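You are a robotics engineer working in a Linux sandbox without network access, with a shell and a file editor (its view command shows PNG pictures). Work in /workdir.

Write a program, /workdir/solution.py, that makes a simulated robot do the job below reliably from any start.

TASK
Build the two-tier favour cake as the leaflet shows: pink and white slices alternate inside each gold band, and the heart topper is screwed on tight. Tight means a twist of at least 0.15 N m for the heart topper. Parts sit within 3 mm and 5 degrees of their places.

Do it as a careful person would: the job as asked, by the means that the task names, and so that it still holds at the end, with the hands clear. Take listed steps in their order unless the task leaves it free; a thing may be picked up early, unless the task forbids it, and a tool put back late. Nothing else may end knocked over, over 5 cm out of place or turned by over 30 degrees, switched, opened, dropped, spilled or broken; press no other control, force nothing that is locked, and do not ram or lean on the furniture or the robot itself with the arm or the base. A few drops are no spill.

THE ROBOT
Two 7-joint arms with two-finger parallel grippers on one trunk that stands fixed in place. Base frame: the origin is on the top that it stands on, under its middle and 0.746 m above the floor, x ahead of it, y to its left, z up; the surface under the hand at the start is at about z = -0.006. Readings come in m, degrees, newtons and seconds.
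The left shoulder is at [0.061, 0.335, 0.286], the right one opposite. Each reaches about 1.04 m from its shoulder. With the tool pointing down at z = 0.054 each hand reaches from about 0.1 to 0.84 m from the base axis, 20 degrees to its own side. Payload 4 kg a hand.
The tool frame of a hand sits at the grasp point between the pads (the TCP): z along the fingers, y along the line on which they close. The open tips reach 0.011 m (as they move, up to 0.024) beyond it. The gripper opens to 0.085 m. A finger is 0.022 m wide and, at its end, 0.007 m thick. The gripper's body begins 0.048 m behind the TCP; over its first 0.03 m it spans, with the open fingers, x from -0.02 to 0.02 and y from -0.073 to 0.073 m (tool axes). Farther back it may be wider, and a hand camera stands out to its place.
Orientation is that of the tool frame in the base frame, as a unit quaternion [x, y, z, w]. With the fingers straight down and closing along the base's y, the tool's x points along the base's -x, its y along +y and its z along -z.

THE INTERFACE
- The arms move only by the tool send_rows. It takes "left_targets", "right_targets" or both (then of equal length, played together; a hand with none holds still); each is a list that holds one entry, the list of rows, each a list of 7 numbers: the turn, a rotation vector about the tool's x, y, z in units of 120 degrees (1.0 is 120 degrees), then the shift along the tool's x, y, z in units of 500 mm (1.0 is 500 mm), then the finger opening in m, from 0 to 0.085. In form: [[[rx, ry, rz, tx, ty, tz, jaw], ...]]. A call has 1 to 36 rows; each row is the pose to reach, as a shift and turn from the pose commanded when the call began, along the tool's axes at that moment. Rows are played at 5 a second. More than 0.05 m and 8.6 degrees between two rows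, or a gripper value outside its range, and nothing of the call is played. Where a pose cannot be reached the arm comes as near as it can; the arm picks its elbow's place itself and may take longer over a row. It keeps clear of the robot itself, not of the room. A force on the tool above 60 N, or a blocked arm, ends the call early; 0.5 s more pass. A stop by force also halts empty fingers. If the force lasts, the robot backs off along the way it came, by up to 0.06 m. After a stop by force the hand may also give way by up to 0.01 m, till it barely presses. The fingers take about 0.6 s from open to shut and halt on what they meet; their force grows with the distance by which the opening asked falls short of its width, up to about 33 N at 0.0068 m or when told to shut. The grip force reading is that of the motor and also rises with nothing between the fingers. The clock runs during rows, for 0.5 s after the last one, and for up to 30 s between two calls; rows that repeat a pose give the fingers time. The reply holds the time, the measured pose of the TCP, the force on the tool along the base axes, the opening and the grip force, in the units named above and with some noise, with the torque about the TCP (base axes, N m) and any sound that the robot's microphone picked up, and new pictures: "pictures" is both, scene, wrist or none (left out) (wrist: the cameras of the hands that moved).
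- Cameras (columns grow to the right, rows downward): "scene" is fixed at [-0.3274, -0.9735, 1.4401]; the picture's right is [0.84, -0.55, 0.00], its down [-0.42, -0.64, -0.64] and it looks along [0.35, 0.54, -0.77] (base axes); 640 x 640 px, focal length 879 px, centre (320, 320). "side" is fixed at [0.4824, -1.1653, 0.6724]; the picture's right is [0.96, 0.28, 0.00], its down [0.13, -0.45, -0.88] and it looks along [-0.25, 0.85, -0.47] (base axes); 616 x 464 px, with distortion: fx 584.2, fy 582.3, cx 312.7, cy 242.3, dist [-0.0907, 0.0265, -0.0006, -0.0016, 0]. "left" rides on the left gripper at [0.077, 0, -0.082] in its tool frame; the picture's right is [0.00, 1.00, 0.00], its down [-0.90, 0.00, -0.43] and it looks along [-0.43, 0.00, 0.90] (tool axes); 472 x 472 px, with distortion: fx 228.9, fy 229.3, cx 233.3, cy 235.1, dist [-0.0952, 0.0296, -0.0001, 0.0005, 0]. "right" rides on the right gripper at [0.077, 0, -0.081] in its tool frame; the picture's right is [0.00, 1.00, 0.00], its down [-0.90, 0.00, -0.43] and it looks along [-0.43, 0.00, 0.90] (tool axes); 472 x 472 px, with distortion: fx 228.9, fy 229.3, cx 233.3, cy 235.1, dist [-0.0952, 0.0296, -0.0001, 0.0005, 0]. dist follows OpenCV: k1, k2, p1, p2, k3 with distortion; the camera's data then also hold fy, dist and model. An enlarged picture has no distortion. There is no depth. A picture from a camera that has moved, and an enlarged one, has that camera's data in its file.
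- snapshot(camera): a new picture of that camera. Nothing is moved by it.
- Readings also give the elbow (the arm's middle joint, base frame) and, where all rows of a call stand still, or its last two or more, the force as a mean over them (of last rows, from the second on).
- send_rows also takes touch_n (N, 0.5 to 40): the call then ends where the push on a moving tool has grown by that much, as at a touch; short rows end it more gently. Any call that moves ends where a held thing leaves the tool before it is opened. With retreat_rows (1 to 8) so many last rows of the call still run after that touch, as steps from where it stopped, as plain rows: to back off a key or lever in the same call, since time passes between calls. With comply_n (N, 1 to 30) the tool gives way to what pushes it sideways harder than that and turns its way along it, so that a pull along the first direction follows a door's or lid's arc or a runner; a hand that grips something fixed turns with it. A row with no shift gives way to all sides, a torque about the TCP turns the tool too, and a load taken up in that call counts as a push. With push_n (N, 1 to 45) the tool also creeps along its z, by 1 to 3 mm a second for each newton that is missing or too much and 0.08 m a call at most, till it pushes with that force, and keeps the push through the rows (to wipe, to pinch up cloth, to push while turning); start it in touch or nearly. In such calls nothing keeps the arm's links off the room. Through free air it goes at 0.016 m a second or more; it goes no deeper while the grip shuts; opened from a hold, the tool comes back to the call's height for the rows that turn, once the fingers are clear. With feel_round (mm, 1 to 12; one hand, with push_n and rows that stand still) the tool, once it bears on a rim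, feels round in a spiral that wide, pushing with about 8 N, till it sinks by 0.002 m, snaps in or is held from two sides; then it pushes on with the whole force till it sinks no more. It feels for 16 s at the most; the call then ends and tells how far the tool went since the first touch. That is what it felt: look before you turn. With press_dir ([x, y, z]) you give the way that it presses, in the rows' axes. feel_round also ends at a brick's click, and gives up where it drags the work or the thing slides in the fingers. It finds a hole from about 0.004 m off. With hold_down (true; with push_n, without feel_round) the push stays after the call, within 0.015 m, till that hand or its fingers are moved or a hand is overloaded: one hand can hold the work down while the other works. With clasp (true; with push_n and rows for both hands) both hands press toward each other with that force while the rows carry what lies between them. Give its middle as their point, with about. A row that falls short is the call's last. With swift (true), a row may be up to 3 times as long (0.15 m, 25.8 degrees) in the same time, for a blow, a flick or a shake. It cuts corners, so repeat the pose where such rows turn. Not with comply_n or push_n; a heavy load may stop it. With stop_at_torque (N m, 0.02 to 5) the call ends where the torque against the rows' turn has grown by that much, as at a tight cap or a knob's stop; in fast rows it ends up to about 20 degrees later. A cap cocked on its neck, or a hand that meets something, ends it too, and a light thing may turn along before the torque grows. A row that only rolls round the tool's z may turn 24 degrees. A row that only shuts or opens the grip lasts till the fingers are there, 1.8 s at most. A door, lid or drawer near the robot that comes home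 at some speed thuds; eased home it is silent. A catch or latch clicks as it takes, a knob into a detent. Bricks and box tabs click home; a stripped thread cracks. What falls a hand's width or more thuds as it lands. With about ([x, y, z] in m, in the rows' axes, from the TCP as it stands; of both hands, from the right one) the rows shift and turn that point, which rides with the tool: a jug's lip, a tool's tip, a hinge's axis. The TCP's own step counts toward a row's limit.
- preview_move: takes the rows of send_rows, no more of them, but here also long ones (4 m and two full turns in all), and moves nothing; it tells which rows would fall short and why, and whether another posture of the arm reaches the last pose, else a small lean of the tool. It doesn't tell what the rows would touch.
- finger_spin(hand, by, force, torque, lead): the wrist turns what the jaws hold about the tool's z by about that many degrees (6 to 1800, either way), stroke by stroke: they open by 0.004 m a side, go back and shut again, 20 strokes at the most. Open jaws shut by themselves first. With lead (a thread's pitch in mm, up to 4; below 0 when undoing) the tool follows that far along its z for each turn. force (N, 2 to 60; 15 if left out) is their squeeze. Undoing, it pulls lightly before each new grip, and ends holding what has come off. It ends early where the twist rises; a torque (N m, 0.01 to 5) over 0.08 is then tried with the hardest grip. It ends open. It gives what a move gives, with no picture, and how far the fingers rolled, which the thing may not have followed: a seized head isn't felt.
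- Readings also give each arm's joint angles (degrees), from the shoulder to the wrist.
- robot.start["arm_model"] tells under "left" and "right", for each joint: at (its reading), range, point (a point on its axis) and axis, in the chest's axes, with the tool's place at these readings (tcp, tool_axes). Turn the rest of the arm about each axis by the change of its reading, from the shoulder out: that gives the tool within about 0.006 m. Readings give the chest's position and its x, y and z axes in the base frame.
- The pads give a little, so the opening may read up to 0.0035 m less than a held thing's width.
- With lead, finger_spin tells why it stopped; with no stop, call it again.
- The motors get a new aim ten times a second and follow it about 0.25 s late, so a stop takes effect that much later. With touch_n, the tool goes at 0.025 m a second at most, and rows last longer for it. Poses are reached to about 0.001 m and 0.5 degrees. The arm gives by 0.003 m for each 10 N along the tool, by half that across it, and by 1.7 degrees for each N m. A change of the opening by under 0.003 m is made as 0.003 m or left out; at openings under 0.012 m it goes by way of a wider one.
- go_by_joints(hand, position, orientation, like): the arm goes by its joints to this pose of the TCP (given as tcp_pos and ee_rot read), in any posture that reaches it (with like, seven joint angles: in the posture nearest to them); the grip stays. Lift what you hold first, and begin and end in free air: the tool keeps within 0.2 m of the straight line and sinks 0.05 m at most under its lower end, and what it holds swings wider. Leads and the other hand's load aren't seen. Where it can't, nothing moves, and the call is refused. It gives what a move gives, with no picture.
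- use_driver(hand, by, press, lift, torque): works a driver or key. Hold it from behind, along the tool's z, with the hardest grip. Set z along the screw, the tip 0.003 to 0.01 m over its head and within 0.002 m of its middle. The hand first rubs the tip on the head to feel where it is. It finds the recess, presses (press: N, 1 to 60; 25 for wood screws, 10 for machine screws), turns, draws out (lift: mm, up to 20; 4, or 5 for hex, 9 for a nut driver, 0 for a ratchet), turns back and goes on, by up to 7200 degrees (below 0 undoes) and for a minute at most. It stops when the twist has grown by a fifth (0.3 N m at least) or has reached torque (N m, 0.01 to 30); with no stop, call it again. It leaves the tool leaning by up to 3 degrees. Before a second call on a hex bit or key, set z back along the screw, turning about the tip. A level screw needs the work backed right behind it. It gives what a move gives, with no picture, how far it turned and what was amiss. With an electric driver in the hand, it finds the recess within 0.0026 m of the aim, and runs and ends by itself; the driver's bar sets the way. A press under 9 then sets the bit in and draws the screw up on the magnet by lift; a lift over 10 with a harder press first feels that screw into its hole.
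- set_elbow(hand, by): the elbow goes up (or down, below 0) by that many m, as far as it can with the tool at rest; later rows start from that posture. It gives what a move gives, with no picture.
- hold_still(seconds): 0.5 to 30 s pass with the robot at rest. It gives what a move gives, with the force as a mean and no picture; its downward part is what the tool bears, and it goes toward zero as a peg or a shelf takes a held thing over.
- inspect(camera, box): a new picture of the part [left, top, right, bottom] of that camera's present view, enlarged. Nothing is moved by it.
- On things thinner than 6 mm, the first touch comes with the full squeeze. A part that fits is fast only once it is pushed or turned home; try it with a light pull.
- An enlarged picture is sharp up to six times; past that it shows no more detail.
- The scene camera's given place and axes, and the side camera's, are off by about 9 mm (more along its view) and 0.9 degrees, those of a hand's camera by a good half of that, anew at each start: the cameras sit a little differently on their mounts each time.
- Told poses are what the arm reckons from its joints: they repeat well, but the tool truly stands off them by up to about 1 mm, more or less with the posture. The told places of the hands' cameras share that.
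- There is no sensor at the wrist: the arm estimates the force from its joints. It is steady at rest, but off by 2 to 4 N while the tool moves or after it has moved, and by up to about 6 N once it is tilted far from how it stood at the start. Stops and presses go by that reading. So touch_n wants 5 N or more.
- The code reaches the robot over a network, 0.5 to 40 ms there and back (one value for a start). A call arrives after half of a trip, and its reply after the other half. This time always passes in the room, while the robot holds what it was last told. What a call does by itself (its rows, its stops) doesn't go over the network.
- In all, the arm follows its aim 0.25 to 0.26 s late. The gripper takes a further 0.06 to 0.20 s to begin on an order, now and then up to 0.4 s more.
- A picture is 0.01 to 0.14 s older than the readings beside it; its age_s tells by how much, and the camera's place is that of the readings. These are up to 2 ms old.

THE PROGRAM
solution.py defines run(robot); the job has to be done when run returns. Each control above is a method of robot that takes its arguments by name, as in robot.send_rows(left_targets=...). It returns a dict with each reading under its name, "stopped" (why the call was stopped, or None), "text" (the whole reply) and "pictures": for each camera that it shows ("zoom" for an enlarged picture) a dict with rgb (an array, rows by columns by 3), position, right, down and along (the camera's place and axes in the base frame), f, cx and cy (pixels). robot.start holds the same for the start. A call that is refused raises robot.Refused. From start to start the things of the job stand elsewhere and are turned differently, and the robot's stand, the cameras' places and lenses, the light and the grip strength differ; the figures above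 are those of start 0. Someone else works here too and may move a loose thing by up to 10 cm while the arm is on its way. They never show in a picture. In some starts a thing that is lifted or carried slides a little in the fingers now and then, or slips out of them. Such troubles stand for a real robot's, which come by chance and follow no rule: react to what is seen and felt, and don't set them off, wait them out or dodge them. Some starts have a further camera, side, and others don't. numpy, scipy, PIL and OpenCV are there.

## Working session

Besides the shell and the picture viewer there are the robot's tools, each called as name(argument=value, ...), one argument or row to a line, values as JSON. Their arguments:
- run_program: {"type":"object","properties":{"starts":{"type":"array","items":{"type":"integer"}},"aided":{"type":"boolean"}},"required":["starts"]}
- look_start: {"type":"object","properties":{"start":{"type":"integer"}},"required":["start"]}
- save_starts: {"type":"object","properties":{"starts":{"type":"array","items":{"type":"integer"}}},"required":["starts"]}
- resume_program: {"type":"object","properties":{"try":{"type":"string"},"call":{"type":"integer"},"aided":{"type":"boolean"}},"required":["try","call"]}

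Start 0 reads:
time_s: 0.0
left_tcp_pos: [0.5361, 0.0873, 0.2577]
left_ee_rot: [0.0, 1.0, 0.001, 0.0]
left_wrist_force: [0.0, 0.0, 0.0]
left_ft_torque: [0.0, 0.0, 0.0]
left_grip_width: 0.0852
left_gripper_force: 0.1
left_joint angles: [12.5, 35.7, -27.3, 69.5, 16.0, 78.4, 141.5]
left_elbow: [0.2991, 0.2832, 0.6291]
right_tcp_pos: [0.4309, -0.3318, 0.2953]
right_ee_rot: [0.001, 1.0, 0.001, 0.0]
right_wrist_force: [0.0, 0.0, 0.0]
right_ft_torque: [0.0, 0.0, 0.0]
right_grip_width: 0.0852
right_gripper_force: 0.1
right_joint angles: [-54.0, 39.9, -94.3, 96.4, 39.8, 87.8, 136.5]
right_elbow: [0.2058, -0.552, 0.613]
chest position: [-0.0001, 0.0001, 0.2858]
chest axes: [[1.0, -0.0001, 0.0], [0.0001, 1.0, 0.0], [0.0, 0.0, 1.0]]
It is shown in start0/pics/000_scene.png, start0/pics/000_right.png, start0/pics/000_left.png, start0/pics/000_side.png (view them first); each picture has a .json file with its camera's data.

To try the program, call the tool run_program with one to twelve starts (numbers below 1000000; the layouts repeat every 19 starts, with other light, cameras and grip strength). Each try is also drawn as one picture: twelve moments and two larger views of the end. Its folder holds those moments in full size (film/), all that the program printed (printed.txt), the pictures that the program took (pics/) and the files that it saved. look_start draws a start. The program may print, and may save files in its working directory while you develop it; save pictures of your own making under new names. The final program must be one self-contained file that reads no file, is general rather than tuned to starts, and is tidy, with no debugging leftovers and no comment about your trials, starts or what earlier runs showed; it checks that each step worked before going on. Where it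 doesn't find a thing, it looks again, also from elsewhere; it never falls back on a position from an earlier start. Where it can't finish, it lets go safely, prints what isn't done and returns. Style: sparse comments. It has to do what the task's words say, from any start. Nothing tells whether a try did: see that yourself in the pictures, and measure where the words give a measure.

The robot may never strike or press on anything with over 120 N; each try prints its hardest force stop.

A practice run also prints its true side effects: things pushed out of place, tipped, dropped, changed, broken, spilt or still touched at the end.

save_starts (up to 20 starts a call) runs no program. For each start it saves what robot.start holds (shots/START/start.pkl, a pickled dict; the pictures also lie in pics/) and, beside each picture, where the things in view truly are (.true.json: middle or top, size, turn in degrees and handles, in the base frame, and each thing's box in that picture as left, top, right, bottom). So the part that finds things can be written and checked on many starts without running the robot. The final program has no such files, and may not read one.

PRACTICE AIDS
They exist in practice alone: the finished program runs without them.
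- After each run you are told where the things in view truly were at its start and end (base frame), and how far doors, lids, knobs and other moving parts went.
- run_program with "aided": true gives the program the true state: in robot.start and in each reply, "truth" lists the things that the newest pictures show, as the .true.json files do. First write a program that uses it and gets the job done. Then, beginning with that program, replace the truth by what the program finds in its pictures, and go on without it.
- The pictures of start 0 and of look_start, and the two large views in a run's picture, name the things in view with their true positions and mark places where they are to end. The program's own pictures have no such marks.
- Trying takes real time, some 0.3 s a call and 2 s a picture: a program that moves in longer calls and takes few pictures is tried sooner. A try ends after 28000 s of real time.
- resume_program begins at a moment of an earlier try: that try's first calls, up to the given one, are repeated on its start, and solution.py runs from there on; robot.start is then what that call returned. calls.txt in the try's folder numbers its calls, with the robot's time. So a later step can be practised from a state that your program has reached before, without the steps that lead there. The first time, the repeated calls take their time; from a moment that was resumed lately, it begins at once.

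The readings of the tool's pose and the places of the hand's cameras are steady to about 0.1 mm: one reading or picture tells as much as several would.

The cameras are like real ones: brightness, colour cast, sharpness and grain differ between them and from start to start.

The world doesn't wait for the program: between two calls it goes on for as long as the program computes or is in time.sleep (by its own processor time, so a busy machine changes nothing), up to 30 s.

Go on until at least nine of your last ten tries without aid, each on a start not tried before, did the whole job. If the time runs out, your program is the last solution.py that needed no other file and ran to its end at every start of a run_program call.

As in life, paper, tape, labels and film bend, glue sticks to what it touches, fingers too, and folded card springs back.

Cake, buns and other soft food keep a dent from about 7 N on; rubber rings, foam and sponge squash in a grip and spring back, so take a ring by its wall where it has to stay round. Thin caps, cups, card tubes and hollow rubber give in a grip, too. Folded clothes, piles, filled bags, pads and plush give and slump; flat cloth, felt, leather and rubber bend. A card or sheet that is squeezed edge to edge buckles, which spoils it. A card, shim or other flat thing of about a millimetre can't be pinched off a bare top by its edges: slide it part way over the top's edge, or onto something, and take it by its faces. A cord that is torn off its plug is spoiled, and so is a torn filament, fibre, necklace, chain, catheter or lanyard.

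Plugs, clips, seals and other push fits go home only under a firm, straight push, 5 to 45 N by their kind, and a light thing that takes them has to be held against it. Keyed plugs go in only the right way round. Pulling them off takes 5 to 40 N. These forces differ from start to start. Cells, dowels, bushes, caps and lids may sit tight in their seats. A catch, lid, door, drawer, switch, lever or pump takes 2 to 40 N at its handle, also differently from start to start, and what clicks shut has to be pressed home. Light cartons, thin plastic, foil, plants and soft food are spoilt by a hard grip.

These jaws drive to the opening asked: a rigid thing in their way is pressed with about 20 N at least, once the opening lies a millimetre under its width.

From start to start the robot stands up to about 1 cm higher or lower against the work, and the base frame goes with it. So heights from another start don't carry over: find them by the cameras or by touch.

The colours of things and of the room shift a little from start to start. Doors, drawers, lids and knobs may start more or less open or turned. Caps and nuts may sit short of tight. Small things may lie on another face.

```bash
cd /workdir; ls -laR . | head -50; cat start0/pics/*.json; nproc; free -g
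```

```text
.:
total 16
drwxr-xr-x  4 agent agent 4096 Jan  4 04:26 .
drwxr-xr-x 22 root  root  4096 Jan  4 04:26 ..
drwxr-xr-x  2 agent agent 4096 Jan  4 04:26 pics
drwxr-xr-x  3 agent agent 4096 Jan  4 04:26 start0

./pics:
total 8
drwxr-xr-x 2 agent agent 4096 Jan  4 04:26 .
drwxr-xr-x 4 agent agent 4096 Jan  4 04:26 ..

./start0:
total 12
drwxr-xr-x 3 agent agent 4096 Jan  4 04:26 .
drwxr-xr-x 4 agent agent 4096 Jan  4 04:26 ..
drwxr-xr-x 2 agent agent 4096 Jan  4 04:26 pics

./start0/pics:
total 1636
drwxr-xr-x 2 agent agent   4096 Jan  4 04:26 .
drwxr-xr-x 3 agent agent   4096 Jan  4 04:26 ..
-rw-r--r-- 1 agent agent    274 Jan  1  1970 000_left.json
-rw-r--r-- 1 agent agent 347496 Jan  1  1970 000_left.png
-rw-r--r-- 1 agent agent    275 Jan  1  1970 000_right.json
-rw-r--r-- 1 agent agent 298292 Jan  1  1970 000_right.png
-rw-r--r-- 1 agent agent    199 Jan  1  1970 000_scene.json
-rw-r--r-- 1 agent agent 632533 Jan  1  1970 000_scene.png
-rw-r--r-- 1 agent agent    278 Jan  1  1970 000_side.json
-rw-r--r-- 1 agent agent 368128 Jan  1  1970 000_side.png
{"position": [0.4592, 0.0872, 0.3386], "right": [-0.0002, 1.0, 0.003], "down": [0.9024, -0.0011, 0.4309], "along": [0.4309, 0.0029, -0.9024], "f": 228.9, "cx": 233.3, "cy": 235.1, "fy": 229.3, "dist": [-0.0952, 0.0296, -0.0001, 0.0005, 0], "model": "radial", "age_s": 0.121}{"position": [0.3528, -0.3325, 0.3763], "right": [0.0029, 1.0, 0.0017], "down": [0.9023, -0.0033, 0.4311], "along": [0.4311, 0.0003, -0.9023], "f": 228.9, "cx": 233.3, "cy": 235.1, "fy": 229.3, "dist": [-0.0952, 0.0296, -0.0001, 0.0005, 0], "model": "radial", "age_s": 0.126}{"position": [-0.3274, -0.9735, 1.4401], "right": [0.8362, -0.5485, 0.0], "down": [-0.4205, -0.641, -0.6421], "along": [0.3522, 0.5369, -0.7666], "f": 879.2, "cx": 320.0, "cy":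 320.0, "age_s": 0.112}{"position": [0.4824, -1.1653, 0.6724], "right": [0.9594, 0.2822, 0.0], "down": [0.1317, -0.4477, -0.8845], "along": [-0.2496, 0.8485, -0.4666], "f": 584.2, "cx": 312.7, "cy": 242.3, "fy": 582.3, "dist": [-0.0907, 0.0265, -0.0006, -0.0016, 0], "model": "radial", "age_s": 0.133}2
               total        used        free      shared  buff/cache   available
Mem:               3           0           3           0           0           3
Swap:              0           0           0
```

View /workdir/start0/pics/000_scene.png

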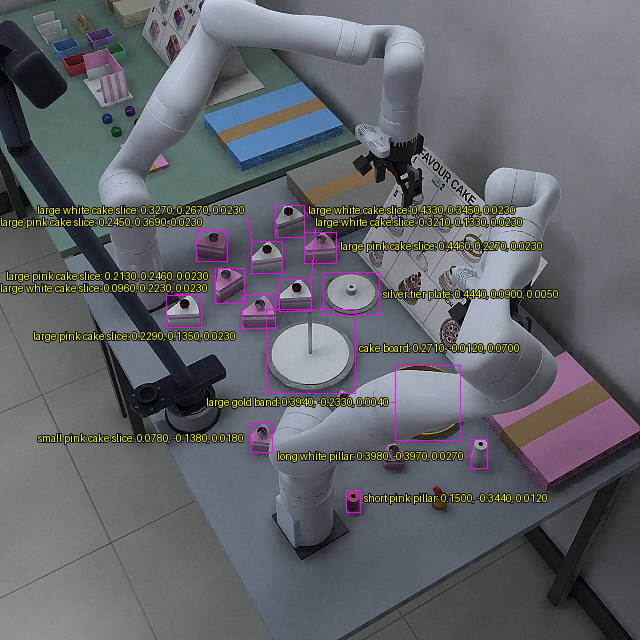

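View /workdir/start0/pics/000_right.png

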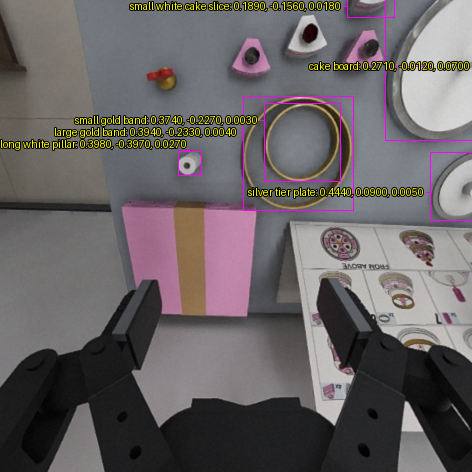

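View /workdir/start0/pics/000_left.png

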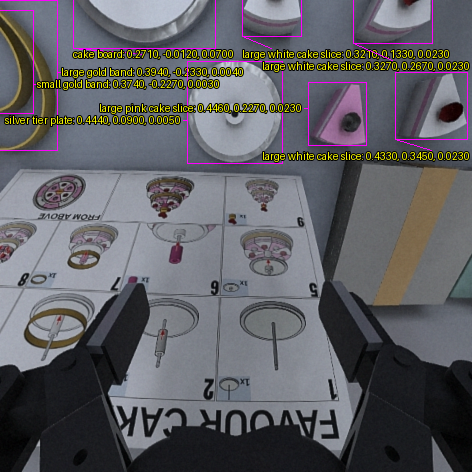

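View /workdir/start0/pics/000_side.png

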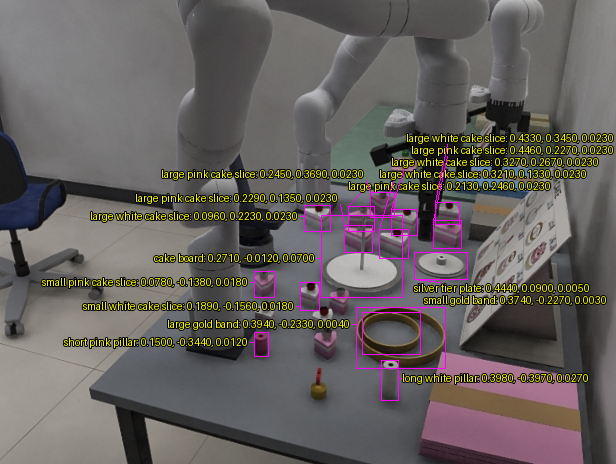

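save_starts(
  starts=[0,1,2,3,4,5,6,7,8,9,10,11,12,13,14,15,16,17,18],
)

```text
shots/0: start.pkl, pics/000_scene.true.json, pics/000_right.true.json, pics/000_left.true.json, pics/000_side.true.json
shots/1: start.pkl, pics/000_scene.true.json, pics/000_right.true.json, pics/000_left.true.json, pics/000_side.true.json
shots/2: start.pkl, pics/000_scene.true.json, pics/000_right.true.json, pics/000_left.true.json, pics/000_side.true.json
shots/3: start.pkl, pics/000_scene.true.json, pics/000_right.true.json, pics/000_left.true.json, pics/000_side.true.json
shots/4: start.pkl, pics/000_scene.true.json, pics/000_right.true.json, pics/000_left.true.json, pics/000_side.true.json
shots/5: start.pkl, pics/000_scene.true.json, pics/000_right.true.json, pics/000_left.true.json, pics/000_side.true.json
shots/6: start.pkl, pics/000_scene.true.json, pics/000_right.true.json, pics/000_left.true.json, pics/000_side.true.json
shots/7: start.pkl, pics/000_scene.true.json, pics/000_right.true.json, pics/000_left.true.json, pics/000_side.true.json
shots/8: start.pkl, pics/000_scene.true.json, pics/000_right.true.json, pics/000_left.true.json, pics/000_side.true.json
shots/9: start.pkl, pics/000_scene.true.json, pics/000_right.true.json, pics/000_left.true.json, pics/000_side.true.json
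shots/10: start.pkl, pics/000_scene.true.json, pics/000_right.true.json, pics/000_left.true.json, pics/000_side.true.json
shots/11: start.pkl, pics/000_scene.true.json, pics/000_right.true.json, pics/000_left.true.json, pics/000_side.true.json
shots/12: start.pkl, pics/000_scene.true.json, pics/000_right.true.json, pics/000_left.true.json, pics/000_side.true.json
shots/13: start.pkl, pics/000_scene.true.json, pics/000_right.true.json, pics/000_left.true.json, pics/000_side.true.json
shots/14: start.pkl, pics/000_scene.true.json, pics/000_right.true.json, pics/000_left.true.json, pics/000_side.true.json
shots/15: start.pkl, pics/000_scene.true.json, pics/000_right.true.json, pics/000_left.true.json, pics/000_side.true.json
shots/16: start.pkl, pics/000_scene.true.json, pics/000_right.true.json, pics/000_left.true.json, pics/000_side.true.json
shots/17: start.pkl, pics/000_scene.true.json, pics/000_right.true.json, pics/000_left.true.json, pics/000_side.true.json
shots/18: start.pkl, pics/000_scene.true.json, pics/000_right.true.json, pics/000_left.true.json, pics/000_side.true.json
```

```bash
cd /workdir; ls -R shots | head -40; python -c "import sys, cv2, scipy, numpy; print(sys.version, cv2.__version__, scipy.__version__, numpy.__version__)"; pip list 2>/dev/null; which gcc g++
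```

```text
shots:
0
1
10
11
12
13
14
15
16
17
18
2
3
4
5
6
7
8
9

shots/0:
pics
start.pkl

shots/0/pics:
000_left.json
000_left.png
000_left.true.json
000_right.json
000_right.png
000_right.true.json
000_scene.json
000_scene.png
000_scene.true.json
000_side.json
000_side.png
000_side.true.json

shots/1:
3.13.15 (main, Aug  5 2026, 12:25:43) [GCC 15.3.0] 4.12.0 1.16.1 2.3.5which: no gcc in (/usr/local/sbin:/usr/local/bin:/usr/sbin:/usr/bin:/sbin:/bin)
which: no g++ in (/usr/local/sbin:/usr/local/bin:/usr/sbin:/usr/bin:/sbin:/bin)
```

```bash
cd /workdir; cat shots/0/pics/000_scene.true.json; echo; cat shots/0/pics/000_right.true.json; echo; python -c "
import pickle
d=pickle.load(open('shots/0/start.pkl','rb'))
for k,v in d.items():
    if k=='pictures':
        for c,p in v.items():
            print(c,{a:(b if a!='rgb' else b.shape) for a,b in p.items()})
    else: print(k,v)
"; ls shots/*/pics/*side.png | wc -l
```

```text
{"time_s": 0.0, "things": [{"name": "cake board", "centre": [0.271, -0.012, 0.07], "size": [0.184, 0.184, 0.153], "yaw": -93.0, "tilt": 0, "foot_top_z": [-0.006, 0.147], "box": [266, 309, 355, 393]}, {"name": "long white pillar", "centre": [0.398, -0.397, 0.027], "size": [0.024, 0.024, 0.066], "yaw": -64.0, "tilt": 0, "foot_top_z": [-0.006, 0.06], "box": [470, 439, 487, 468]}, {"name": "large gold band", "centre": [0.394, -0.233, 0.004], "size": [0.169, 0.169, 0.02], "yaw": -93.0, "tilt": 0, "foot_top_z": [-0.006, 0.014], "box": [395, 365, 460, 440]}, {"name": "silver tier plate", "centre": [0.444, 0.09, 0.005], "size": [0.124, 0.124, 0.023], "yaw": -93.0, "tilt": 0, "foot_top_z": [-0.006, 0.017], "box": [323, 272, 379, 315]}, {"name": "short pink pillar", "centre": [0.15, -0.344, 0.012], "size": [0.024, 0.024, 0.036], "yaw": -72.0, "tilt": 0, "foot_top_z":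 [-0.006, 0.03], "box": [346, 490, 360, 512]}, {"name": "small gold band", "centre": [0.374, -0.227, 0.003], "size": [0.113, 0.113, 0.018], "yaw": -83.0, "tilt": 0, "foot_top_z": [-0.006, 0.012]}, {"name": "large pink cake slice", "centre": [0.229, 0.135, 0.023], "size": [0.06, 0.066, 0.058], "yaw": -99.0, "tilt": 0, "foot_top_z": [-0.006, 0.052], "box": [242, 295, 275, 328]}, {"name": "large white cake slice", "centre": [0.096, 0.223, 0.023], "size": [0.06, 0.066, 0.058], "yaw": -97.0, "tilt": 0, "foot_top_z": [-0.006, 0.052], "box": [166, 295, 201, 327]}, {"name": "large pink cake slice", "centre": [0.213, 0.246, 0.023], "size": [0.06, 0.066, 0.058], "yaw": -58.0, "tilt": 0, "foot_top_z": [-0.006, 0.052], "box": [215, 268, 244, 303]}, {"name": "large white cake slice", "centre": [0.321, 0.133, 0.023], "size": [0.06, 0.066, 0.058], "yaw": -96.0, "tilt": 0, "foot_top_z": [-0.006, 0.052], "box": [279, 279, 311, 311]}, {"name": "large pink cake slice", "centre": [0.245, 0.369, 0.023], "size": [0.06, 0.066, 0.058], "yaw": -114.0, "tilt": 0, "foot_top_z": [-0.006, 0.052], "box": [196, 231, 227, 261]}, {"name": "large white cake slice", "centre": [0.327, 0.267, 0.023], "size": [0.06, 0.066, 0.058], "yaw": -90.0, "tilt": 0, "foot_top_z": [-0.006, 0.052], "box": [251, 241, 282, 273]}, {"name": "large pink cake slice", "centre": [0.446, 0.227, 0.023], "size": [0.06, 0.066, 0.058], "yaw": -95.0, "tilt": 0, "foot_top_z": [-0.006, 0.052], "box": [304, 232, 336, 263]}, {"name": "large white cake slice", "centre": [0.433, 0.345, 0.023], "size": [0.06, 0.066, 0.058], "yaw": -74.0, "tilt": 0, "foot_top_z": [-0.006, 0.052], "box": [275, 205, 304, 237]}, {"name": "small pink cake slice", "centre": [0.078, -0.138, 0.018], "size": [0.051, 0.038, 0.048], "yaw": -102.0, "tilt": 0, "foot_top_z":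 [-0.006, 0.042], "box": [250, 423, 272, 452]}, {"name": "small white cake slice", "centre": [0.189, -0.156, 0.018], "size": [0.051, 0.038, 0.048], "yaw": -77.0, "tilt": 0, "foot_top_z": [-0.006, 0.042]}]}
{"time_s": 0.0, "things": [{"name": "cake board", "centre": [0.271, -0.012, 0.07], "size": [0.184, 0.184, 0.153], "yaw": -93.0, "tilt": 0, "foot_top_z": [-0.006, 0.147], "box": [385, -11, 479, 140]}, {"name": "long white pillar", "centre": [0.398, -0.397, 0.027], "size": [0.024, 0.024, 0.066], "yaw": -64.0, "tilt": 0, "foot_top_z": [-0.006, 0.06], "box": [178, 151, 201, 175]}, {"name": "large gold band", "centre": [0.394, -0.233, 0.004], "size": [0.169, 0.169, 0.02], "yaw": -93.0, "tilt": 0, "foot_top_z": [-0.006, 0.014], "box": [243, 96, 353, 210]}, {"name": "silver tier plate", "centre": [0.444, 0.09, 0.005], "size": [0.124, 0.124, 0.023], "yaw": -93.0, "tilt": 0, "foot_top_z": [-0.006, 0.017], "box": [430, 152, 473, 220]}, {"name": "short pink pillar", "centre": [0.15, -0.344, 0.012], "size": [0.024, 0.024, 0.036], "yaw": -72.0, "tilt": 0, "foot_top_z": [-0.006, 0.03]}, {"name": "small gold band", "centre": [0.374, -0.227, 0.003], "size": [0.113, 0.113, 0.018], "yaw": -83.0, "tilt": 0, "foot_top_z": [-0.006, 0.012], "box": [264, 103, 340, 181]}, {"name": "large pink cake slice", "centre": [0.229, 0.135, 0.023], "size": [0.06, 0.066, 0.058], "yaw": -99.0, "tilt": 0, "foot_top_z": [-0.006, 0.052]}, {"name": "large white cake slice", "centre": [0.096, 0.223, 0.023], "size": [0.06, 0.066, 0.058], "yaw": -97.0, "tilt": 0, "foot_top_z": [-0.006, 0.052]}, {"name": "large pink cake slice", "centre": [0.213, 0.246, 0.023], "size": [0.06, 0.066, 0.058], "yaw": -58.0, "tilt": 0, "foot_top_z": [-0.006, 0.052]}, {"name": "large white cake slice", "centre": [0.321, 0.133, 0.023],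 "size": [0.06, 0.066, 0.058], "yaw": -96.0, "tilt": 0, "foot_top_z": [-0.006, 0.052]}, {"name": "large pink cake slice", "centre": [0.245, 0.369, 0.023], "size": [0.06, 0.066, 0.058], "yaw": -114.0, "tilt": 0, "foot_top_z": [-0.006, 0.052]}, {"name": "large white cake slice", "centre": [0.327, 0.267, 0.023], "size": [0.06, 0.066, 0.058], "yaw": -90.0, "tilt": 0, "foot_top_z": [-0.006, 0.052]}, {"name": "large pink cake slice", "centre": [0.446, 0.227, 0.023], "size": [0.06, 0.066, 0.058], "yaw": -95.0, "tilt": 0, "foot_top_z": [-0.006, 0.052]}, {"name": "large white cake slice", "centre": [0.433, 0.345, 0.023], "size": [0.06, 0.066, 0.058], "yaw": -74.0, "tilt": 0, "foot_top_z": [-0.006, 0.052]}, {"name": "small pink cake slice", "centre": [0.078, -0.138, 0.018], "size": [0.051, 0.038, 0.048], "yaw": -102.0, "tilt": 0, "foot_top_z": [-0.006, 0.042]}, {"name": "small white cake slice", "centre": [0.189, -0.156, 0.018], "size": [0.051, 0.038, 0.048], "yaw": -77.0, "tilt": 0, "foot_top_z": [-0.006, 0.042], "box": [347, -5, 394, 17]}]}
stopped None
text time_s: 0.0
left_tcp_pos: [0.5361, 0.0873, 0.2577]
left_ee_rot: [0.0, 1.0, 0.001, 0.0]
left_wrist_force: [0.0, 0.0, 0.0]
left_ft_torque: [0.0, 0.0, 0.0]
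left_grip_width: 0.0852
left_gripper_force: 0.1
left_joint angles: [12.5, 35.7, -27.3, 69.5, 16.0, 78.4, 141.5]
left_elbow: [0.2991, 0.2832, 0.6291]
right_tcp_pos: [0.4309, -0.3318, 0.2953]
right_ee_rot: [0.001, 1.0, 0.001, 0.0]
right_wrist_force: [0.0, 0.0, 0.0]
right_ft_torque: [0.0, 0.0, 0.0]
right_grip_width: 0.0852
right_gripper_force: 0.1
right_joint angles: [-54.0, 39.9, -94.3, 96.4, 39.8, 87.8, 136.5]
right_elbow: [0.2058, -0.552, 0.613]
chest position: [-0.0001, 0.0001, 0.2858]
chest axes: [[1.0, -0.0001, 0.0], [0.0001, 1.0, 0.0], [0.0, 0.0, 1.0]]
time_s 0.0
left_tcp_pos [0.5361, 0.0873, 0.2577]
left_ee_rot [0.0, 1.0, 0.001, 0.0]
left_wrist_force [0.0, 0.0, 0.0]
left_ft_torque [0.0, 0.0, 0.0]
left_grip_width 0.0852
left_gripper_force 0.1
left_joint angles [12.5, 35.7, -27.3, 69.5, 16.0, 78.4, 141.5]
left_elbow [0.2991, 0.2832, 0.6291]
right_tcp_pos [0.4309, -0.3318, 0.2953]
right_ee_rot [0.001, 1.0, 0.001, 0.0]
right_wrist_force [0.0, 0.0, 0.0]
right_ft_torque [0.0, 0.0, 0.0]
right_grip_width 0.0852
right_gripper_force 0.1
right_joint angles [-54.0, 39.9, -94.3, 96.4, 39.8, 87.8, 136.5]
right_elbow [0.2058, -0.552, 0.613]
chest position [-0.0001, 0.0001, 0.2858]
chest axes [[1.0, -0.0001, 0.0], [0.0001, 1.0, 0.0], [0.0, 0.0, 1.0]]
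scene {'position': array([-0.3274, -0.9735,  1.4401]), 'right': array([ 0.8362, -0.5485,  0.    ]), 'down': array([-0.4205, -0.641 , -0.6421]), 'along': array([ 0.3522,  0.5369, -0.7666]), 'f': 879.2, 'cx': 320.0, 'cy': 320.0, 'age_s': 0.112, 'rgb': (640, 640, 3)}
right {'position': array([ 0.3528, -0.3325,  0.3763]), 'right': array([0.0029, 1.    , 0.0017]), 'down': array([ 0.9023, -0.0033,  0.4311]), 'along': array([ 4.311e-01,  3.000e-04, -9.023e-01]), 'f': 228.9, 'cx': 233.3, 'cy': 235.1, 'fy': 229.3, 'dist': array([-0.0952,  0.0296, -0.0001,  0.0005,  0.    ]), 'model': 'radial', 'age_s': 0.126, 'rgb': (472, 472, 3)}
left {'position': array([0.4592, 0.0872, 0.3386]), 'right': array([-2.e-04,  1.e+00,  3.e-03]), 'down': array([ 0.9024, -0.0011,  0.4309]), 'along': array([ 0.4309,  0.0029, -0.9024]), 'f': 228.9, 'cx': 233.3, 'cy': 235.1, 'fy': 229.3, 'dist': array([-0.0952,  0.0296, -0.0001,  0.0005,  0.    ]), 'model': 'radial', 'age_s': 0.121, 'rgb': (472, 472, 3)}
side {'position': array([ 0.4824, -1.1653,  0.6724]), 'right': array([0.9594, 0.2822, 0.    ]), 'down': array([ 0.1317, -0.4477, -0.8845]), 'along': array([-0.2496,  0.8485, -0.4666]), 'f': 584.2, 'cx': 312.7, 'cy': 242.3, 'fy': 582.3, 'dist': array([-0.0907,  0.0265, -0.0006, -0.0016,  0.    ]), 'model': 'radial', 'age_s': 0.133, 'rgb': (464, 616, 3)}
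arm_model {'left': {'at': [12.47, 35.71, -27.27, 69.55, 15.96, 78.41, 141.47], 'range': [[-175.0, 175.0], [-126.0, 126.0], [-175.0, 175.0], [2.0, 145.0], [-175.0, 175.0], [-117.0, 117.0], [-175.0, 175.0]], 'point': [[0.06, 0.33, -0.1283], [0.0612, 0.3352, 0.0], [0.1824, 0.315, 0.1709], [0.2988, 0.2834, 0.3434], [0.4551, 0.1514, 0.3029], [0.5362, 0.0868, 0.2814], [0.5361, 0.087, 0.114]], 'axis': [[0.0, 0.0, -1.0], [0.2159, 0.9764, 0.0], [0.57, -0.126, 0.812], [0.5552, 0.7876, -0.2675], [0.7667, -0.6092, -0.2024], [0.6224, 0.7827, 0.0018], [0.0, 0.0023, -1.0]], 'slides': [False, False, False, False, False, False, False], 'tcp': [0.5361, 0.0873, -0.0281], 'tool_axes': [[-1.0, -0.0008, 0.0], [-0.0008, 1.0, 0.0023], [0.0, 0.0023, -1.0]]}, 'right': {'at': [-54.01, 39.91, -94.27, 96.39, 39.79, 87.77, 136.51], 'range': [[-175.0, 175.0], [-126.0, 126.0], [-175.0, 175.0], [2.0, 145.0], [-175.0, 175.0], [-117.0, 117.0], [-175.0, 175.0]], 'point': [[0.06, -0.33, -0.1283], [0.0557, -0.3332, 0.0], [0.1298, -0.4461, 0.1614], [0.2059, -0.5516, 0.3269], [0.354, -0.4049, 0.3231], [0.4309, -0.3321, 0.319], [0.4308, -0.3319, 0.1516]], 'axis': [[0.0, 0.0, 1.0], [0.8091, 0.5877, 0.0], [-0.377, 0.519, -0.7671], [-0.5098, 0.5752, 0.6397], [-0.7265, -0.6862, 0.0379], [-0.6867, 0.727, 0.0003], [-0.0005, -0.0009, 1.0]], 'slides': [False, False, False, False, False, False, False], 'tcp': [0.4309, -0.3317, 0.0095], 'tool_axes': [[-1.0, 0.0021, -0.0005], [0.0021, 1.0, 0.0009], [0.0005, 0.0009, -1.0]]}}
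19
```

```bash
cd /workdir; mkdir -p dev; cat > dev/truth.py <<'E'
import json,glob
def things(s):
    out=[]
    for f in sorted(glob.glob(f'/workdir/shots/{s}/pics/*.true.json')):
        for t in json.load(open(f))['things']:
            if not any(o['name']==t['name'] and o['centre']==t['centre'] for o in out): out.append(t)
    return out
if __name__=='__main__':
    import pickle
    for s in range(19):
        d=pickle.load(open(f'/workdir/shots/{s}/start.pkl','rb'))
        print('START',s,d['left_tcp_pos'],d['right_tcp_pos'],list(d['pictures']), d['chest position'])
        for t in sorted(things(s),key=lambda t:t['name']):
            print('  ',t['name'],t['centre'],t['size'],t['yaw'],t['tilt'],t['foot_top_z'],{k:v for k,v in t.items() if k not in('name','centre','size','yaw','tilt','foot_top_z','box')} or '')
E
python dev/truth.py | head -130
python - <<'E'
import cv2,numpy as np
ims=[cv2.imread(f'/workdir/shots/{s}/pics/000_scene.png') for s in range(19)]
ims=[cv2.resize(i,(480,480),interpolation=cv2.INTER_AREA) for i in ims]+[np.zeros((480,480,3),np.uint8)]
cv2.imwrite('/workdir/dev/scenes_a.png',np.vstack([np.hstack(ims[r*4:r*4+4]) for r in range(3)]))
cv2.imwrite('/workdir/dev/scenes_b.png',np.vstack([np.hstack(ims[r*4:r*4+4]) for r in range(3,5)]))
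E
```

```text
START 0 [0.5361, 0.0873, 0.2577] [0.4309, -0.3318, 0.2953] ['scene', 'right', 'left', 'side'] [-0.0001, 0.0001, 0.2858]
   cake board [0.271, -0.012, 0.07] [0.184, 0.184, 0.153] -93.0 0 [-0.006, 0.147] 
   large gold band [0.394, -0.233, 0.004] [0.169, 0.169, 0.02] -93.0 0 [-0.006, 0.014] 
   large pink cake slice [0.229, 0.135, 0.023] [0.06, 0.066, 0.058] -99.0 0 [-0.006, 0.052] 
   large pink cake slice [0.213, 0.246, 0.023] [0.06, 0.066, 0.058] -58.0 0 [-0.006, 0.052] 
   large pink cake slice [0.245, 0.369, 0.023] [0.06, 0.066, 0.058] -114.0 0 [-0.006, 0.052] 
   large pink cake slice [0.446, 0.227, 0.023] [0.06, 0.066, 0.058] -95.0 0 [-0.006, 0.052] 
   large white cake slice [0.096, 0.223, 0.023] [0.06, 0.066, 0.058] -97.0 0 [-0.006, 0.052] 
   large white cake slice [0.321, 0.133, 0.023] [0.06, 0.066, 0.058] -96.0 0 [-0.006, 0.052] 
   large white cake slice [0.327, 0.267, 0.023] [0.06, 0.066, 0.058] -90.0 0 [-0.006, 0.052] 
   large white cake slice [0.433, 0.345, 0.023] [0.06, 0.066, 0.058] -74.0 0 [-0.006, 0.052] 
   long white pillar [0.398, -0.397, 0.027] [0.024, 0.024, 0.066] -64.0 0 [-0.006, 0.06] 
   short pink pillar [0.15, -0.344, 0.012] [0.024, 0.024, 0.036] -72.0 0 [-0.006, 0.03] 
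   silver tier plate [0.444, 0.09, 0.005] [0.124, 0.124, 0.023] -93.0 0 [-0.006, 0.017] 
   small gold band [0.374, -0.227, 0.003] [0.113, 0.113, 0.018] -83.0 0 [-0.006, 0.012] 
   small pink cake slice [0.078, -0.138, 0.018] [0.051, 0.038, 0.048] -102.0 0 [-0.006, 0.042] 
   small white cake slice [0.189, -0.156, 0.018] [0.051, 0.038, 0.048] -77.0 0 [-0.006, 0.042] 
START 1 [0.3754, 0.0116, 0.2545] [0.4926, -0.4569, 0.2411] ['scene', 'right', 'left', 'side'] [0.0, -0.0, 0.2858]
   cake board [0.291, -0.052, 0.071] [0.184, 0.184, 0.153] -80.0 0 [-0.006, 0.148] 
   large gold band [0.457, -0.244, 0.004] [0.169, 0.169, 0.02] -79.0 0 [-0.006, 0.014] 
   large pink cake slice [0.13, 0.077, 0.023] [0.06, 0.066, 0.058] -57.0 0 [-0.006, 0.053] 
   large pink cake slice [0.15, 0.187, 0.023] [0.06, 0.066, 0.058] -83.0 0 [-0.006, 0.053] 
   large pink cake slice [0.265, 0.306, 0.023] [0.06, 0.066, 0.058] -81.0 0 [-0.006, 0.053] 
   large pink cake slice [0.387, 0.21, 0.023] [0.06, 0.066, 0.058] -78.0 0 [-0.006, 0.053] 
   large white cake slice [0.166, 0.287, 0.023] [0.06, 0.066, 0.058] -76.0 0 [-0.006, 0.053] 
   large white cake slice [0.308, 0.112, 0.023] [0.06, 0.066, 0.058] -84.0 0 [-0.006, 0.053] 
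   large white cake slice [0.285, 0.217, 0.023] [0.06, 0.066, 0.058] -89.0 0 [-0.006, 0.053] 
   large white cake slice [0.366, 0.309, 0.023] [0.06, 0.066, 0.058] -67.0 0 [-0.006, 0.053] 
   long white pillar [0.528, -0.391, 0.027] [0.024, 0.024, 0.066] -106.0 0 [-0.006, 0.06] 
   short pink pillar [0.287, -0.434, 0.012] [0.024, 0.024, 0.036] -54.0 0 [-0.006, 0.03] 
   silver tier plate [0.436, 0.099, 0.006] [0.124, 0.124, 0.023] -79.0 0 [-0.006, 0.017] 
   small gold band [0.472, -0.265, 0.003] [0.113, 0.113, 0.018] -78.0 0 [-0.006, 0.012] 
   small pink cake slice [0.121, -0.18, 0.018] [0.051, 0.038, 0.048] -106.0 0 [-0.006, 0.043] 
   small white cake slice [0.261, -0.221, 0.018] [0.051, 0.038, 0.048] -85.0 0 [-0.006, 0.043] 
START 2 [0.4942, 0.2259, 0.2476] [0.4244, -0.177, 0.3303] ['scene', 'right', 'left', 'side'] [0.0, 0.0001, 0.2857]
   cake board [0.255, 0.029, 0.074] [0.184, 0.184, 0.153] -84.0 0 [-0.003, 0.15] 
   large gold band [0.416, -0.174, 0.007] [0.169, 0.169, 0.02] -91.0 0 [-0.003, 0.017] 
   large pink cake slice [0.168, 0.178, 0.026] [0.06, 0.066, 0.058] -103.0 0 [-0.003, 0.056] 
   large pink cake slice [0.205, 0.287, 0.026] [0.06, 0.066, 0.058] -87.0 0 [-0.003, 0.056] 
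   large pink cake slice [0.3, 0.405, 0.026] [0.06, 0.066, 0.058] -100.0 0 [-0.003, 0.056] 
   large pink cake slice [0.424, 0.279, 0.026] [0.06, 0.066, 0.058] -81.0 0 [-0.003, 0.056] 
   large white cake slice [0.195, 0.398, 0.026] [0.06, 0.066, 0.058] -78.0 0 [-0.003, 0.056] 
   large white cake slice [0.304, 0.181, 0.026] [0.06, 0.066, 0.058] -93.0 0 [-0.003, 0.056] 
   large white cake slice [0.293, 0.267, 0.026] [0.06, 0.066, 0.058] -83.0 0 [-0.003, 0.056] 
   large white cake slice [0.407, 0.381, 0.026] [0.06, 0.066, 0.058] -64.0 0 [-0.003, 0.056] 
   long white pillar [0.464, -0.319, 0.03] [0.024, 0.024, 0.066] -108.0 0 [-0.003, 0.063] 
   short pink pillar [0.383, -0.296, 0.015] [0.024, 0.024, 0.036] -64.0 0 [-0.003, 0.033] 
   silver tier plate [0.451, 0.151, 0.009] [0.124, 0.124, 0.023] -83.0 0 [-0.003, 0.02] 
   small gold band [0.402, -0.191, 0.006] [0.113, 0.113, 0.018] -87.0 0 [-0.003, 0.015] 
   small pink cake slice [0.131, -0.172, 0.021] [0.051, 0.038, 0.048] -59.0 0 [-0.003, 0.046] 
   small white cake slice [0.102, -0.017, 0.021] [0.051, 0.038, 0.048] -81.0 0 [-0.003, 0.046] 
START 3 [0.4139, 0.1999, 0.3397] [0.4335, -0.1536, 0.2799] ['scene', 'right', 'left', 'side'] [-0.0002, -0.0, 0.2858]
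   cake board [0.279, 0.075, 0.068] [0.184, 0.184, 0.153] -100.0 0 [-0.009, 0.144] 
   large gold band [0.389, -0.15, 0.001] [0.169, 0.169, 0.02] -98.0 0 [-0.009, 0.011] 
   large pink cake slice [0.127, 0.204, 0.02] [0.06, 0.066, 0.058] -101.0 0 [-0.009, 0.049] 
   large pink cake slice [0.202, 0.32, 0.02] [0.06, 0.066, 0.058] -132.0 0 [-0.009, 0.049] 
   large pink cake slice [0.377, 0.417, 0.02] [0.06, 0.066, 0.058] -92.0 0 [-0.009, 0.049] 
   large pink cake slice [0.45, 0.296, 0.02] [0.06, 0.066, 0.058] -84.0 0 [-0.009, 0.049] 
   large white cake slice [0.269, 0.423, 0.02] [0.06, 0.066, 0.058] -68.0 0 [-0.009, 0.049] 
   large white cake slice [0.319, 0.219, 0.02] [0.06, 0.066, 0.058] -86.0 0 [-0.009, 0.049] 
   large white cake slice [0.335, 0.314, 0.02] [0.06, 0.066, 0.058] -74.0 0 [-0.009, 0.049] 
   large white cake slice [0.495, 0.376, 0.02] [0.06, 0.066, 0.058] -94.0 0 [-0.009, 0.049] 
   long white pillar [0.335, -0.258, 0.024] [0.024, 0.024, 0.066] -107.0 0 [-0.009, 0.057] 
   short pink pillar [0.137, -0.254, 0.009] [0.024, 0.024, 0.036] -127.0 0 [-0.009, 0.027] 
   silver tier plate [0.468, 0.167, 0.002] [0.124, 0.124, 0.023] -98.0 0 [-0.009, 0.014] 
   small gold band [0.382, -0.165, 0.0] [0.113, 0.113, 0.018] -106.0 0 [-0.009, 0.009] 
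   small pink cake slice [0.077, -0.102, 0.015] [0.051, 0.038, 0.048] -102.0 0 [-0.009, 0.039] 
   small white cake slice [0.092, 0.028, 0.015] [0.051, 0.038, 0.048] -104.0 0 [-0.009, 0.039] 
START 4 [0.3766, -0.0105, 0.2575] [0.4154, -0.627, 0.3008] ['scene', 'right', 'left', 'side'] [0.0001, -0.0002, 0.2857]
   cake board [0.229, -0.106, 0.071] [0.184, 0.184, 0.153] -79.0 0 [-0.006, 0.147] 
   large gold band [0.436, -0.29, 0.004] [0.169, 0.169, 0.02] -77.0 0 [-0.006, 0.014] 
   large pink cake slice [0.136, 0.029, 0.023] [0.06, 0.066, 0.058] -76.0 0 [-0.006, 0.052] 
   large pink cake slice [0.125, 0.135, 0.023] [0.06, 0.066, 0.058] -82.0 0 [-0.006, 0.052] 
   large pink cake slice [0.212, 0.263, 0.023] [0.06, 0.066, 0.058] -60.0 0 [-0.006, 0.052] 
   large pink cake slice [0.345, 0.147, 0.023] [0.06, 0.066, 0.058] -81.0 0 [-0.006, 0.052] 
   large white cake slice [0.085, 0.218, 0.023] [0.06, 0.066, 0.058] -68.0 0 [-0.006, 0.052] 
   large white cake slice [0.239, 0.05, 0.023] [0.06, 0.066, 0.058] -74.0 0 [-0.006, 0.052] 
   large white cake slice [0.227, 0.165, 0.023] [0.06, 0.066, 0.058] -80.0 0 [-0.006, 0.052] 
   large white cake slice [0.306, 0.257, 0.023] [0.06, 0.066, 0.058] -77.0 0 [-0.006, 0.052] 
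   long white pillar [0.436, -0.45, 0.027] [0.024, 0.024, 0.066] -79.0 0 [-0.006, 0.06] 
   short pink pillar [0.324, -0.497, 0.012] [0.024, 0.024, 0.036] -65.0 0 [-0.006, 0.03] 
   silver tier plate [0.4, 0.007, 0.005] [0.124, 0.124, 0.023] -86.0 0 [-0.006, 0.017] 
   small gold band [0.421, -0.297, 0.003] [0.113, 0.113, 0.018] -63.0 0 [-0.006, 0.012] 
   small pink cake slice [0.196, -0.345, 0.018] [0.051, 0.038, 0.048] -77.0 0 [-0.006, 0.042] 
   small white cake slice [0.217, -0.251, 0.018] [0.051, 0.038, 0.048] -74.0 0 [-0.006, 0.042] 
START 5 [0.3751, -0.0317, 0.3273] [0.4272, -0.5236, 0.2654] ['scene', 'right', 'left', 'side'] [-0.0, -0.0, 0.2858]
   cake board [0.279, -0.092, 0.069] [0.184, 0.184, 0.153] -81.0 0 [-0.007, 0.146] 
   large gold band [0.442, -0.294, 0.003] [0.169, 0.169, 0.02] -85.0 0 [-0.007, 0.013] 
   large pink cake slice [0.114, -0.033, 0.022] [0.06, 0.066, 0.058] -94.0 0 [-0.007, 0.051] 
   large pink cake slice [0.199, 0.135, 0.022] [0.06, 0.066, 0.058] -84.0 0 [-0.007, 0.051] 
   large pink cake slice [0.279, 0.271, 0.022] [0.06, 0.066, 0.058] -97.0 0 [-0.007, 0.051] 
   large pink cake slice [0.407, 0.143, 0.022] [0.06, 0.066, 0.058] -84.0 0 [-0.007, 0.051] 
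   large white cake slice [0.108, 0.173, 0.022] [0.06, 0.066, 0.058] -87.0 0 [-0.007, 0.051] 
   large white cake slice [0.317, 0.07, 0.022] [0.06, 0.066, 0.058] -84.0 0 [-0.007, 0.051] 
   large white cake slice [0.307, 0.156, 0.022] [0.06, 0.066, 0.058] -103.0 0 [-0.007, 0.051] 
   large white cake slice [0.372, 0.271, 0.022] [0.06, 0.066, 0.058] -86.0 0 [-0.007, 0.051] 
   long white pillar [0.362, -0.506, 0.026] [0.024, 0.024, 0.066] -77.0 0 [-0.007, 0.059] 
   short pink pillar [0.238, -0.443, 0.011] [0.024, 0.024, 0.036] -69.0 0 [-0.007, 0.029] 
   silver tier plate [0.446, 0.032, 0.004] [0.124, 0.124, 0.023] -85.0 0 [-0.007, 0.016] 
   small gold band [0.443, -0.283, 0.002] [0.113, 0.113, 0.018] -84.0 0 [-0.007, 0.011] 
   small pink cake slice [0.149, -0.267, 0.017] [0.051, 0.038, 0.048] -69.0 0 [-0.007, 0.041] 
   small white cake slice [0.118, -0.163, 0.017] [0.051, 0.038, 0.048] -106.0 0 [-0.007, 0.041] 
START 6 [0.4924, 0.2302, 0.2381] [0.4356, -0.1474, 0.2724] ['scene', 'right', 'left', 'side'] [0.0, 0.0, 0.2858]
   cake board [0.286, 0.047, 0.073] [0.184, 0.184, 0.153] -100.0 0 [-0.003, 0.15] 
   large gold band [0.379, -0.188, 0.007] [0.169, 0.169, 0.02] -100.0 0 [-0.003, 0.017] 
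   large pink cake slice [0.22, 0.202, 0.026] [0.06, 0.066, 0.058] -102.0 0 [-0.003, 0.055] 
   large pink cake slice [0.263, 0.314, 0.026] [0.06, 0.066, 0.058] -100.0 0 [-0.003, 0.055] 
   large pink cake slice [0.385, 0.395, 0.026] [0.06, 0.066, 0.058] -67.0 0 [-0.003, 0.055] 
   large pink cake slice [0.448, 0.259, 0.026] [0.06, 0.066, 0.058] -109.0 0 [-0.003, 0.055] 
   large white cake slice [0.188, 0.419, 0.026] [0.06, 0.066, 0.058] -77.0 0 [-0.003, 0.055] 
   large white cake slice [0.36, 0.186, 0.026] [0.06, 0.066, 0.058] -105.0 0 [-0.003, 0.055] 
   large white cake slice [0.348, 0.274, 0.026] [0.06, 0.066, 0.058] -102.0 0 [-0.003, 0.055] 
   large white cake slice [0.496, 0.348, 0.026] [0.06, 0.066, 0.058] -126.0 0 [-0.003, 0.055] 
   long white pillar [0.287, -0.355, 0.03] [0.024, 0.024, 0.066] -65.0 0 [-0.003, 0.063] 
   short pink pillar [0.154, -0.339, 0.015] [0.024, 0.024, 0.036] -76.0 0 [-0.003, 0.033] 
   silver tier plate [0.472, 0.103, 0.008] [0.124, 0.124, 0.023] -102.0 0 [-0.003, 0.02] 
   small gold band [0.363, -0.204, 0.006] [0.113, 0.113, 0.018] -92.0 0 [-0.003, 0.015] 
   small pink cake slice [0.185, -0.154, 0.021] [0.051, 0.038, 0.048] -101.0 0 [-0.003, 0.045] 
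   small white cake slice [0.098, 0.037, 0.021] [0.051, 0.038, 0.048] -64.0 0 [-0.003, 0.045] 
START 7 [0.4803, 0.2543, 0.2414] [0.4882, -0.2389, 0.3176] ['scene', 'right', 'left', 'side'] [-0.0002, 0.0001, 0.2858]
   cake board [0.258, 0.055, 0.07] [0.184, 0.184, 0.153] -100.0 0 [-0.007, 0.147] 
   large gold band [0.385, -0.165, 0.003] [0.169, 0.169, 0.02] -100.0 0 [-0.007, 0.013] 
   large pink cake slice [0.257, 0.21, 0.022] [0.06, 0.066, 0.058] -97.0 0 [-0.007, 0.052] 
   large pink cake slice [0.272, 0.312, 0.022] [0.06, 0.066, 0.058] -117.0 0 [-0.007, 0.052] 
   large pink cake slice [0.36, 0.408, 0.022] [0.06, 0.066, 0.058] -94.0 0 [-0.007, 0.052] 
   large pink cake slice [0.459, 0.21, 0.022] [0.06, 0.066, 0.058] -104.0 0 [-0.007, 0.052] 
   large white cake slice [0.166, 0.359, 0.022] [0.06, 0.066, 0.058] -79.0 0 [-0.007, 0.052] 
   large white cake slice [0.342, 0.184, 0.022] [0.06, 0.066, 0.058] -100.0 0 [-0.007, 0.052] 
   large white cake slice [0.362, 0.277, 0.022] [0.06, 0.066, 0.058] -99.0 0 [-0.007, 0.052] 
   large white cake slice [0.459, 0.373, 0.022] [0.06, 0.066, 0.058] -69.0 0 [-0.007, 0.052] Traceback (most recent call last):
  File "/workdir/dev/truth.py", line 14, in <module>
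    print('  ',t['name'],t['centre'],t['size'],t['yaw'],t['tilt'],t['foot_top_z'],{k:v for k,v in t.items() if k not in('name','centre','size','yaw','tilt','foot_top_z','box')} or '')
    ~~~~~^^^^^^^^^^^^^^^^^^^^^^^^^^^^^^^^^^^^^^^^^^^^^^^^^^^^^^^^^^^^^^^^^^^^^^^^^^^^^^^^^^^^^^^^^^^^^^^^^^^^^^^^^^^^^^^^^^^^^^^^^^^^^^^^^^^^^^^^^^^^^^^^^^^^^^^^^^^^^^^^^^^^^^^^^^^^^^
BrokenPipeError: [Errno 32] Broken pipe
```

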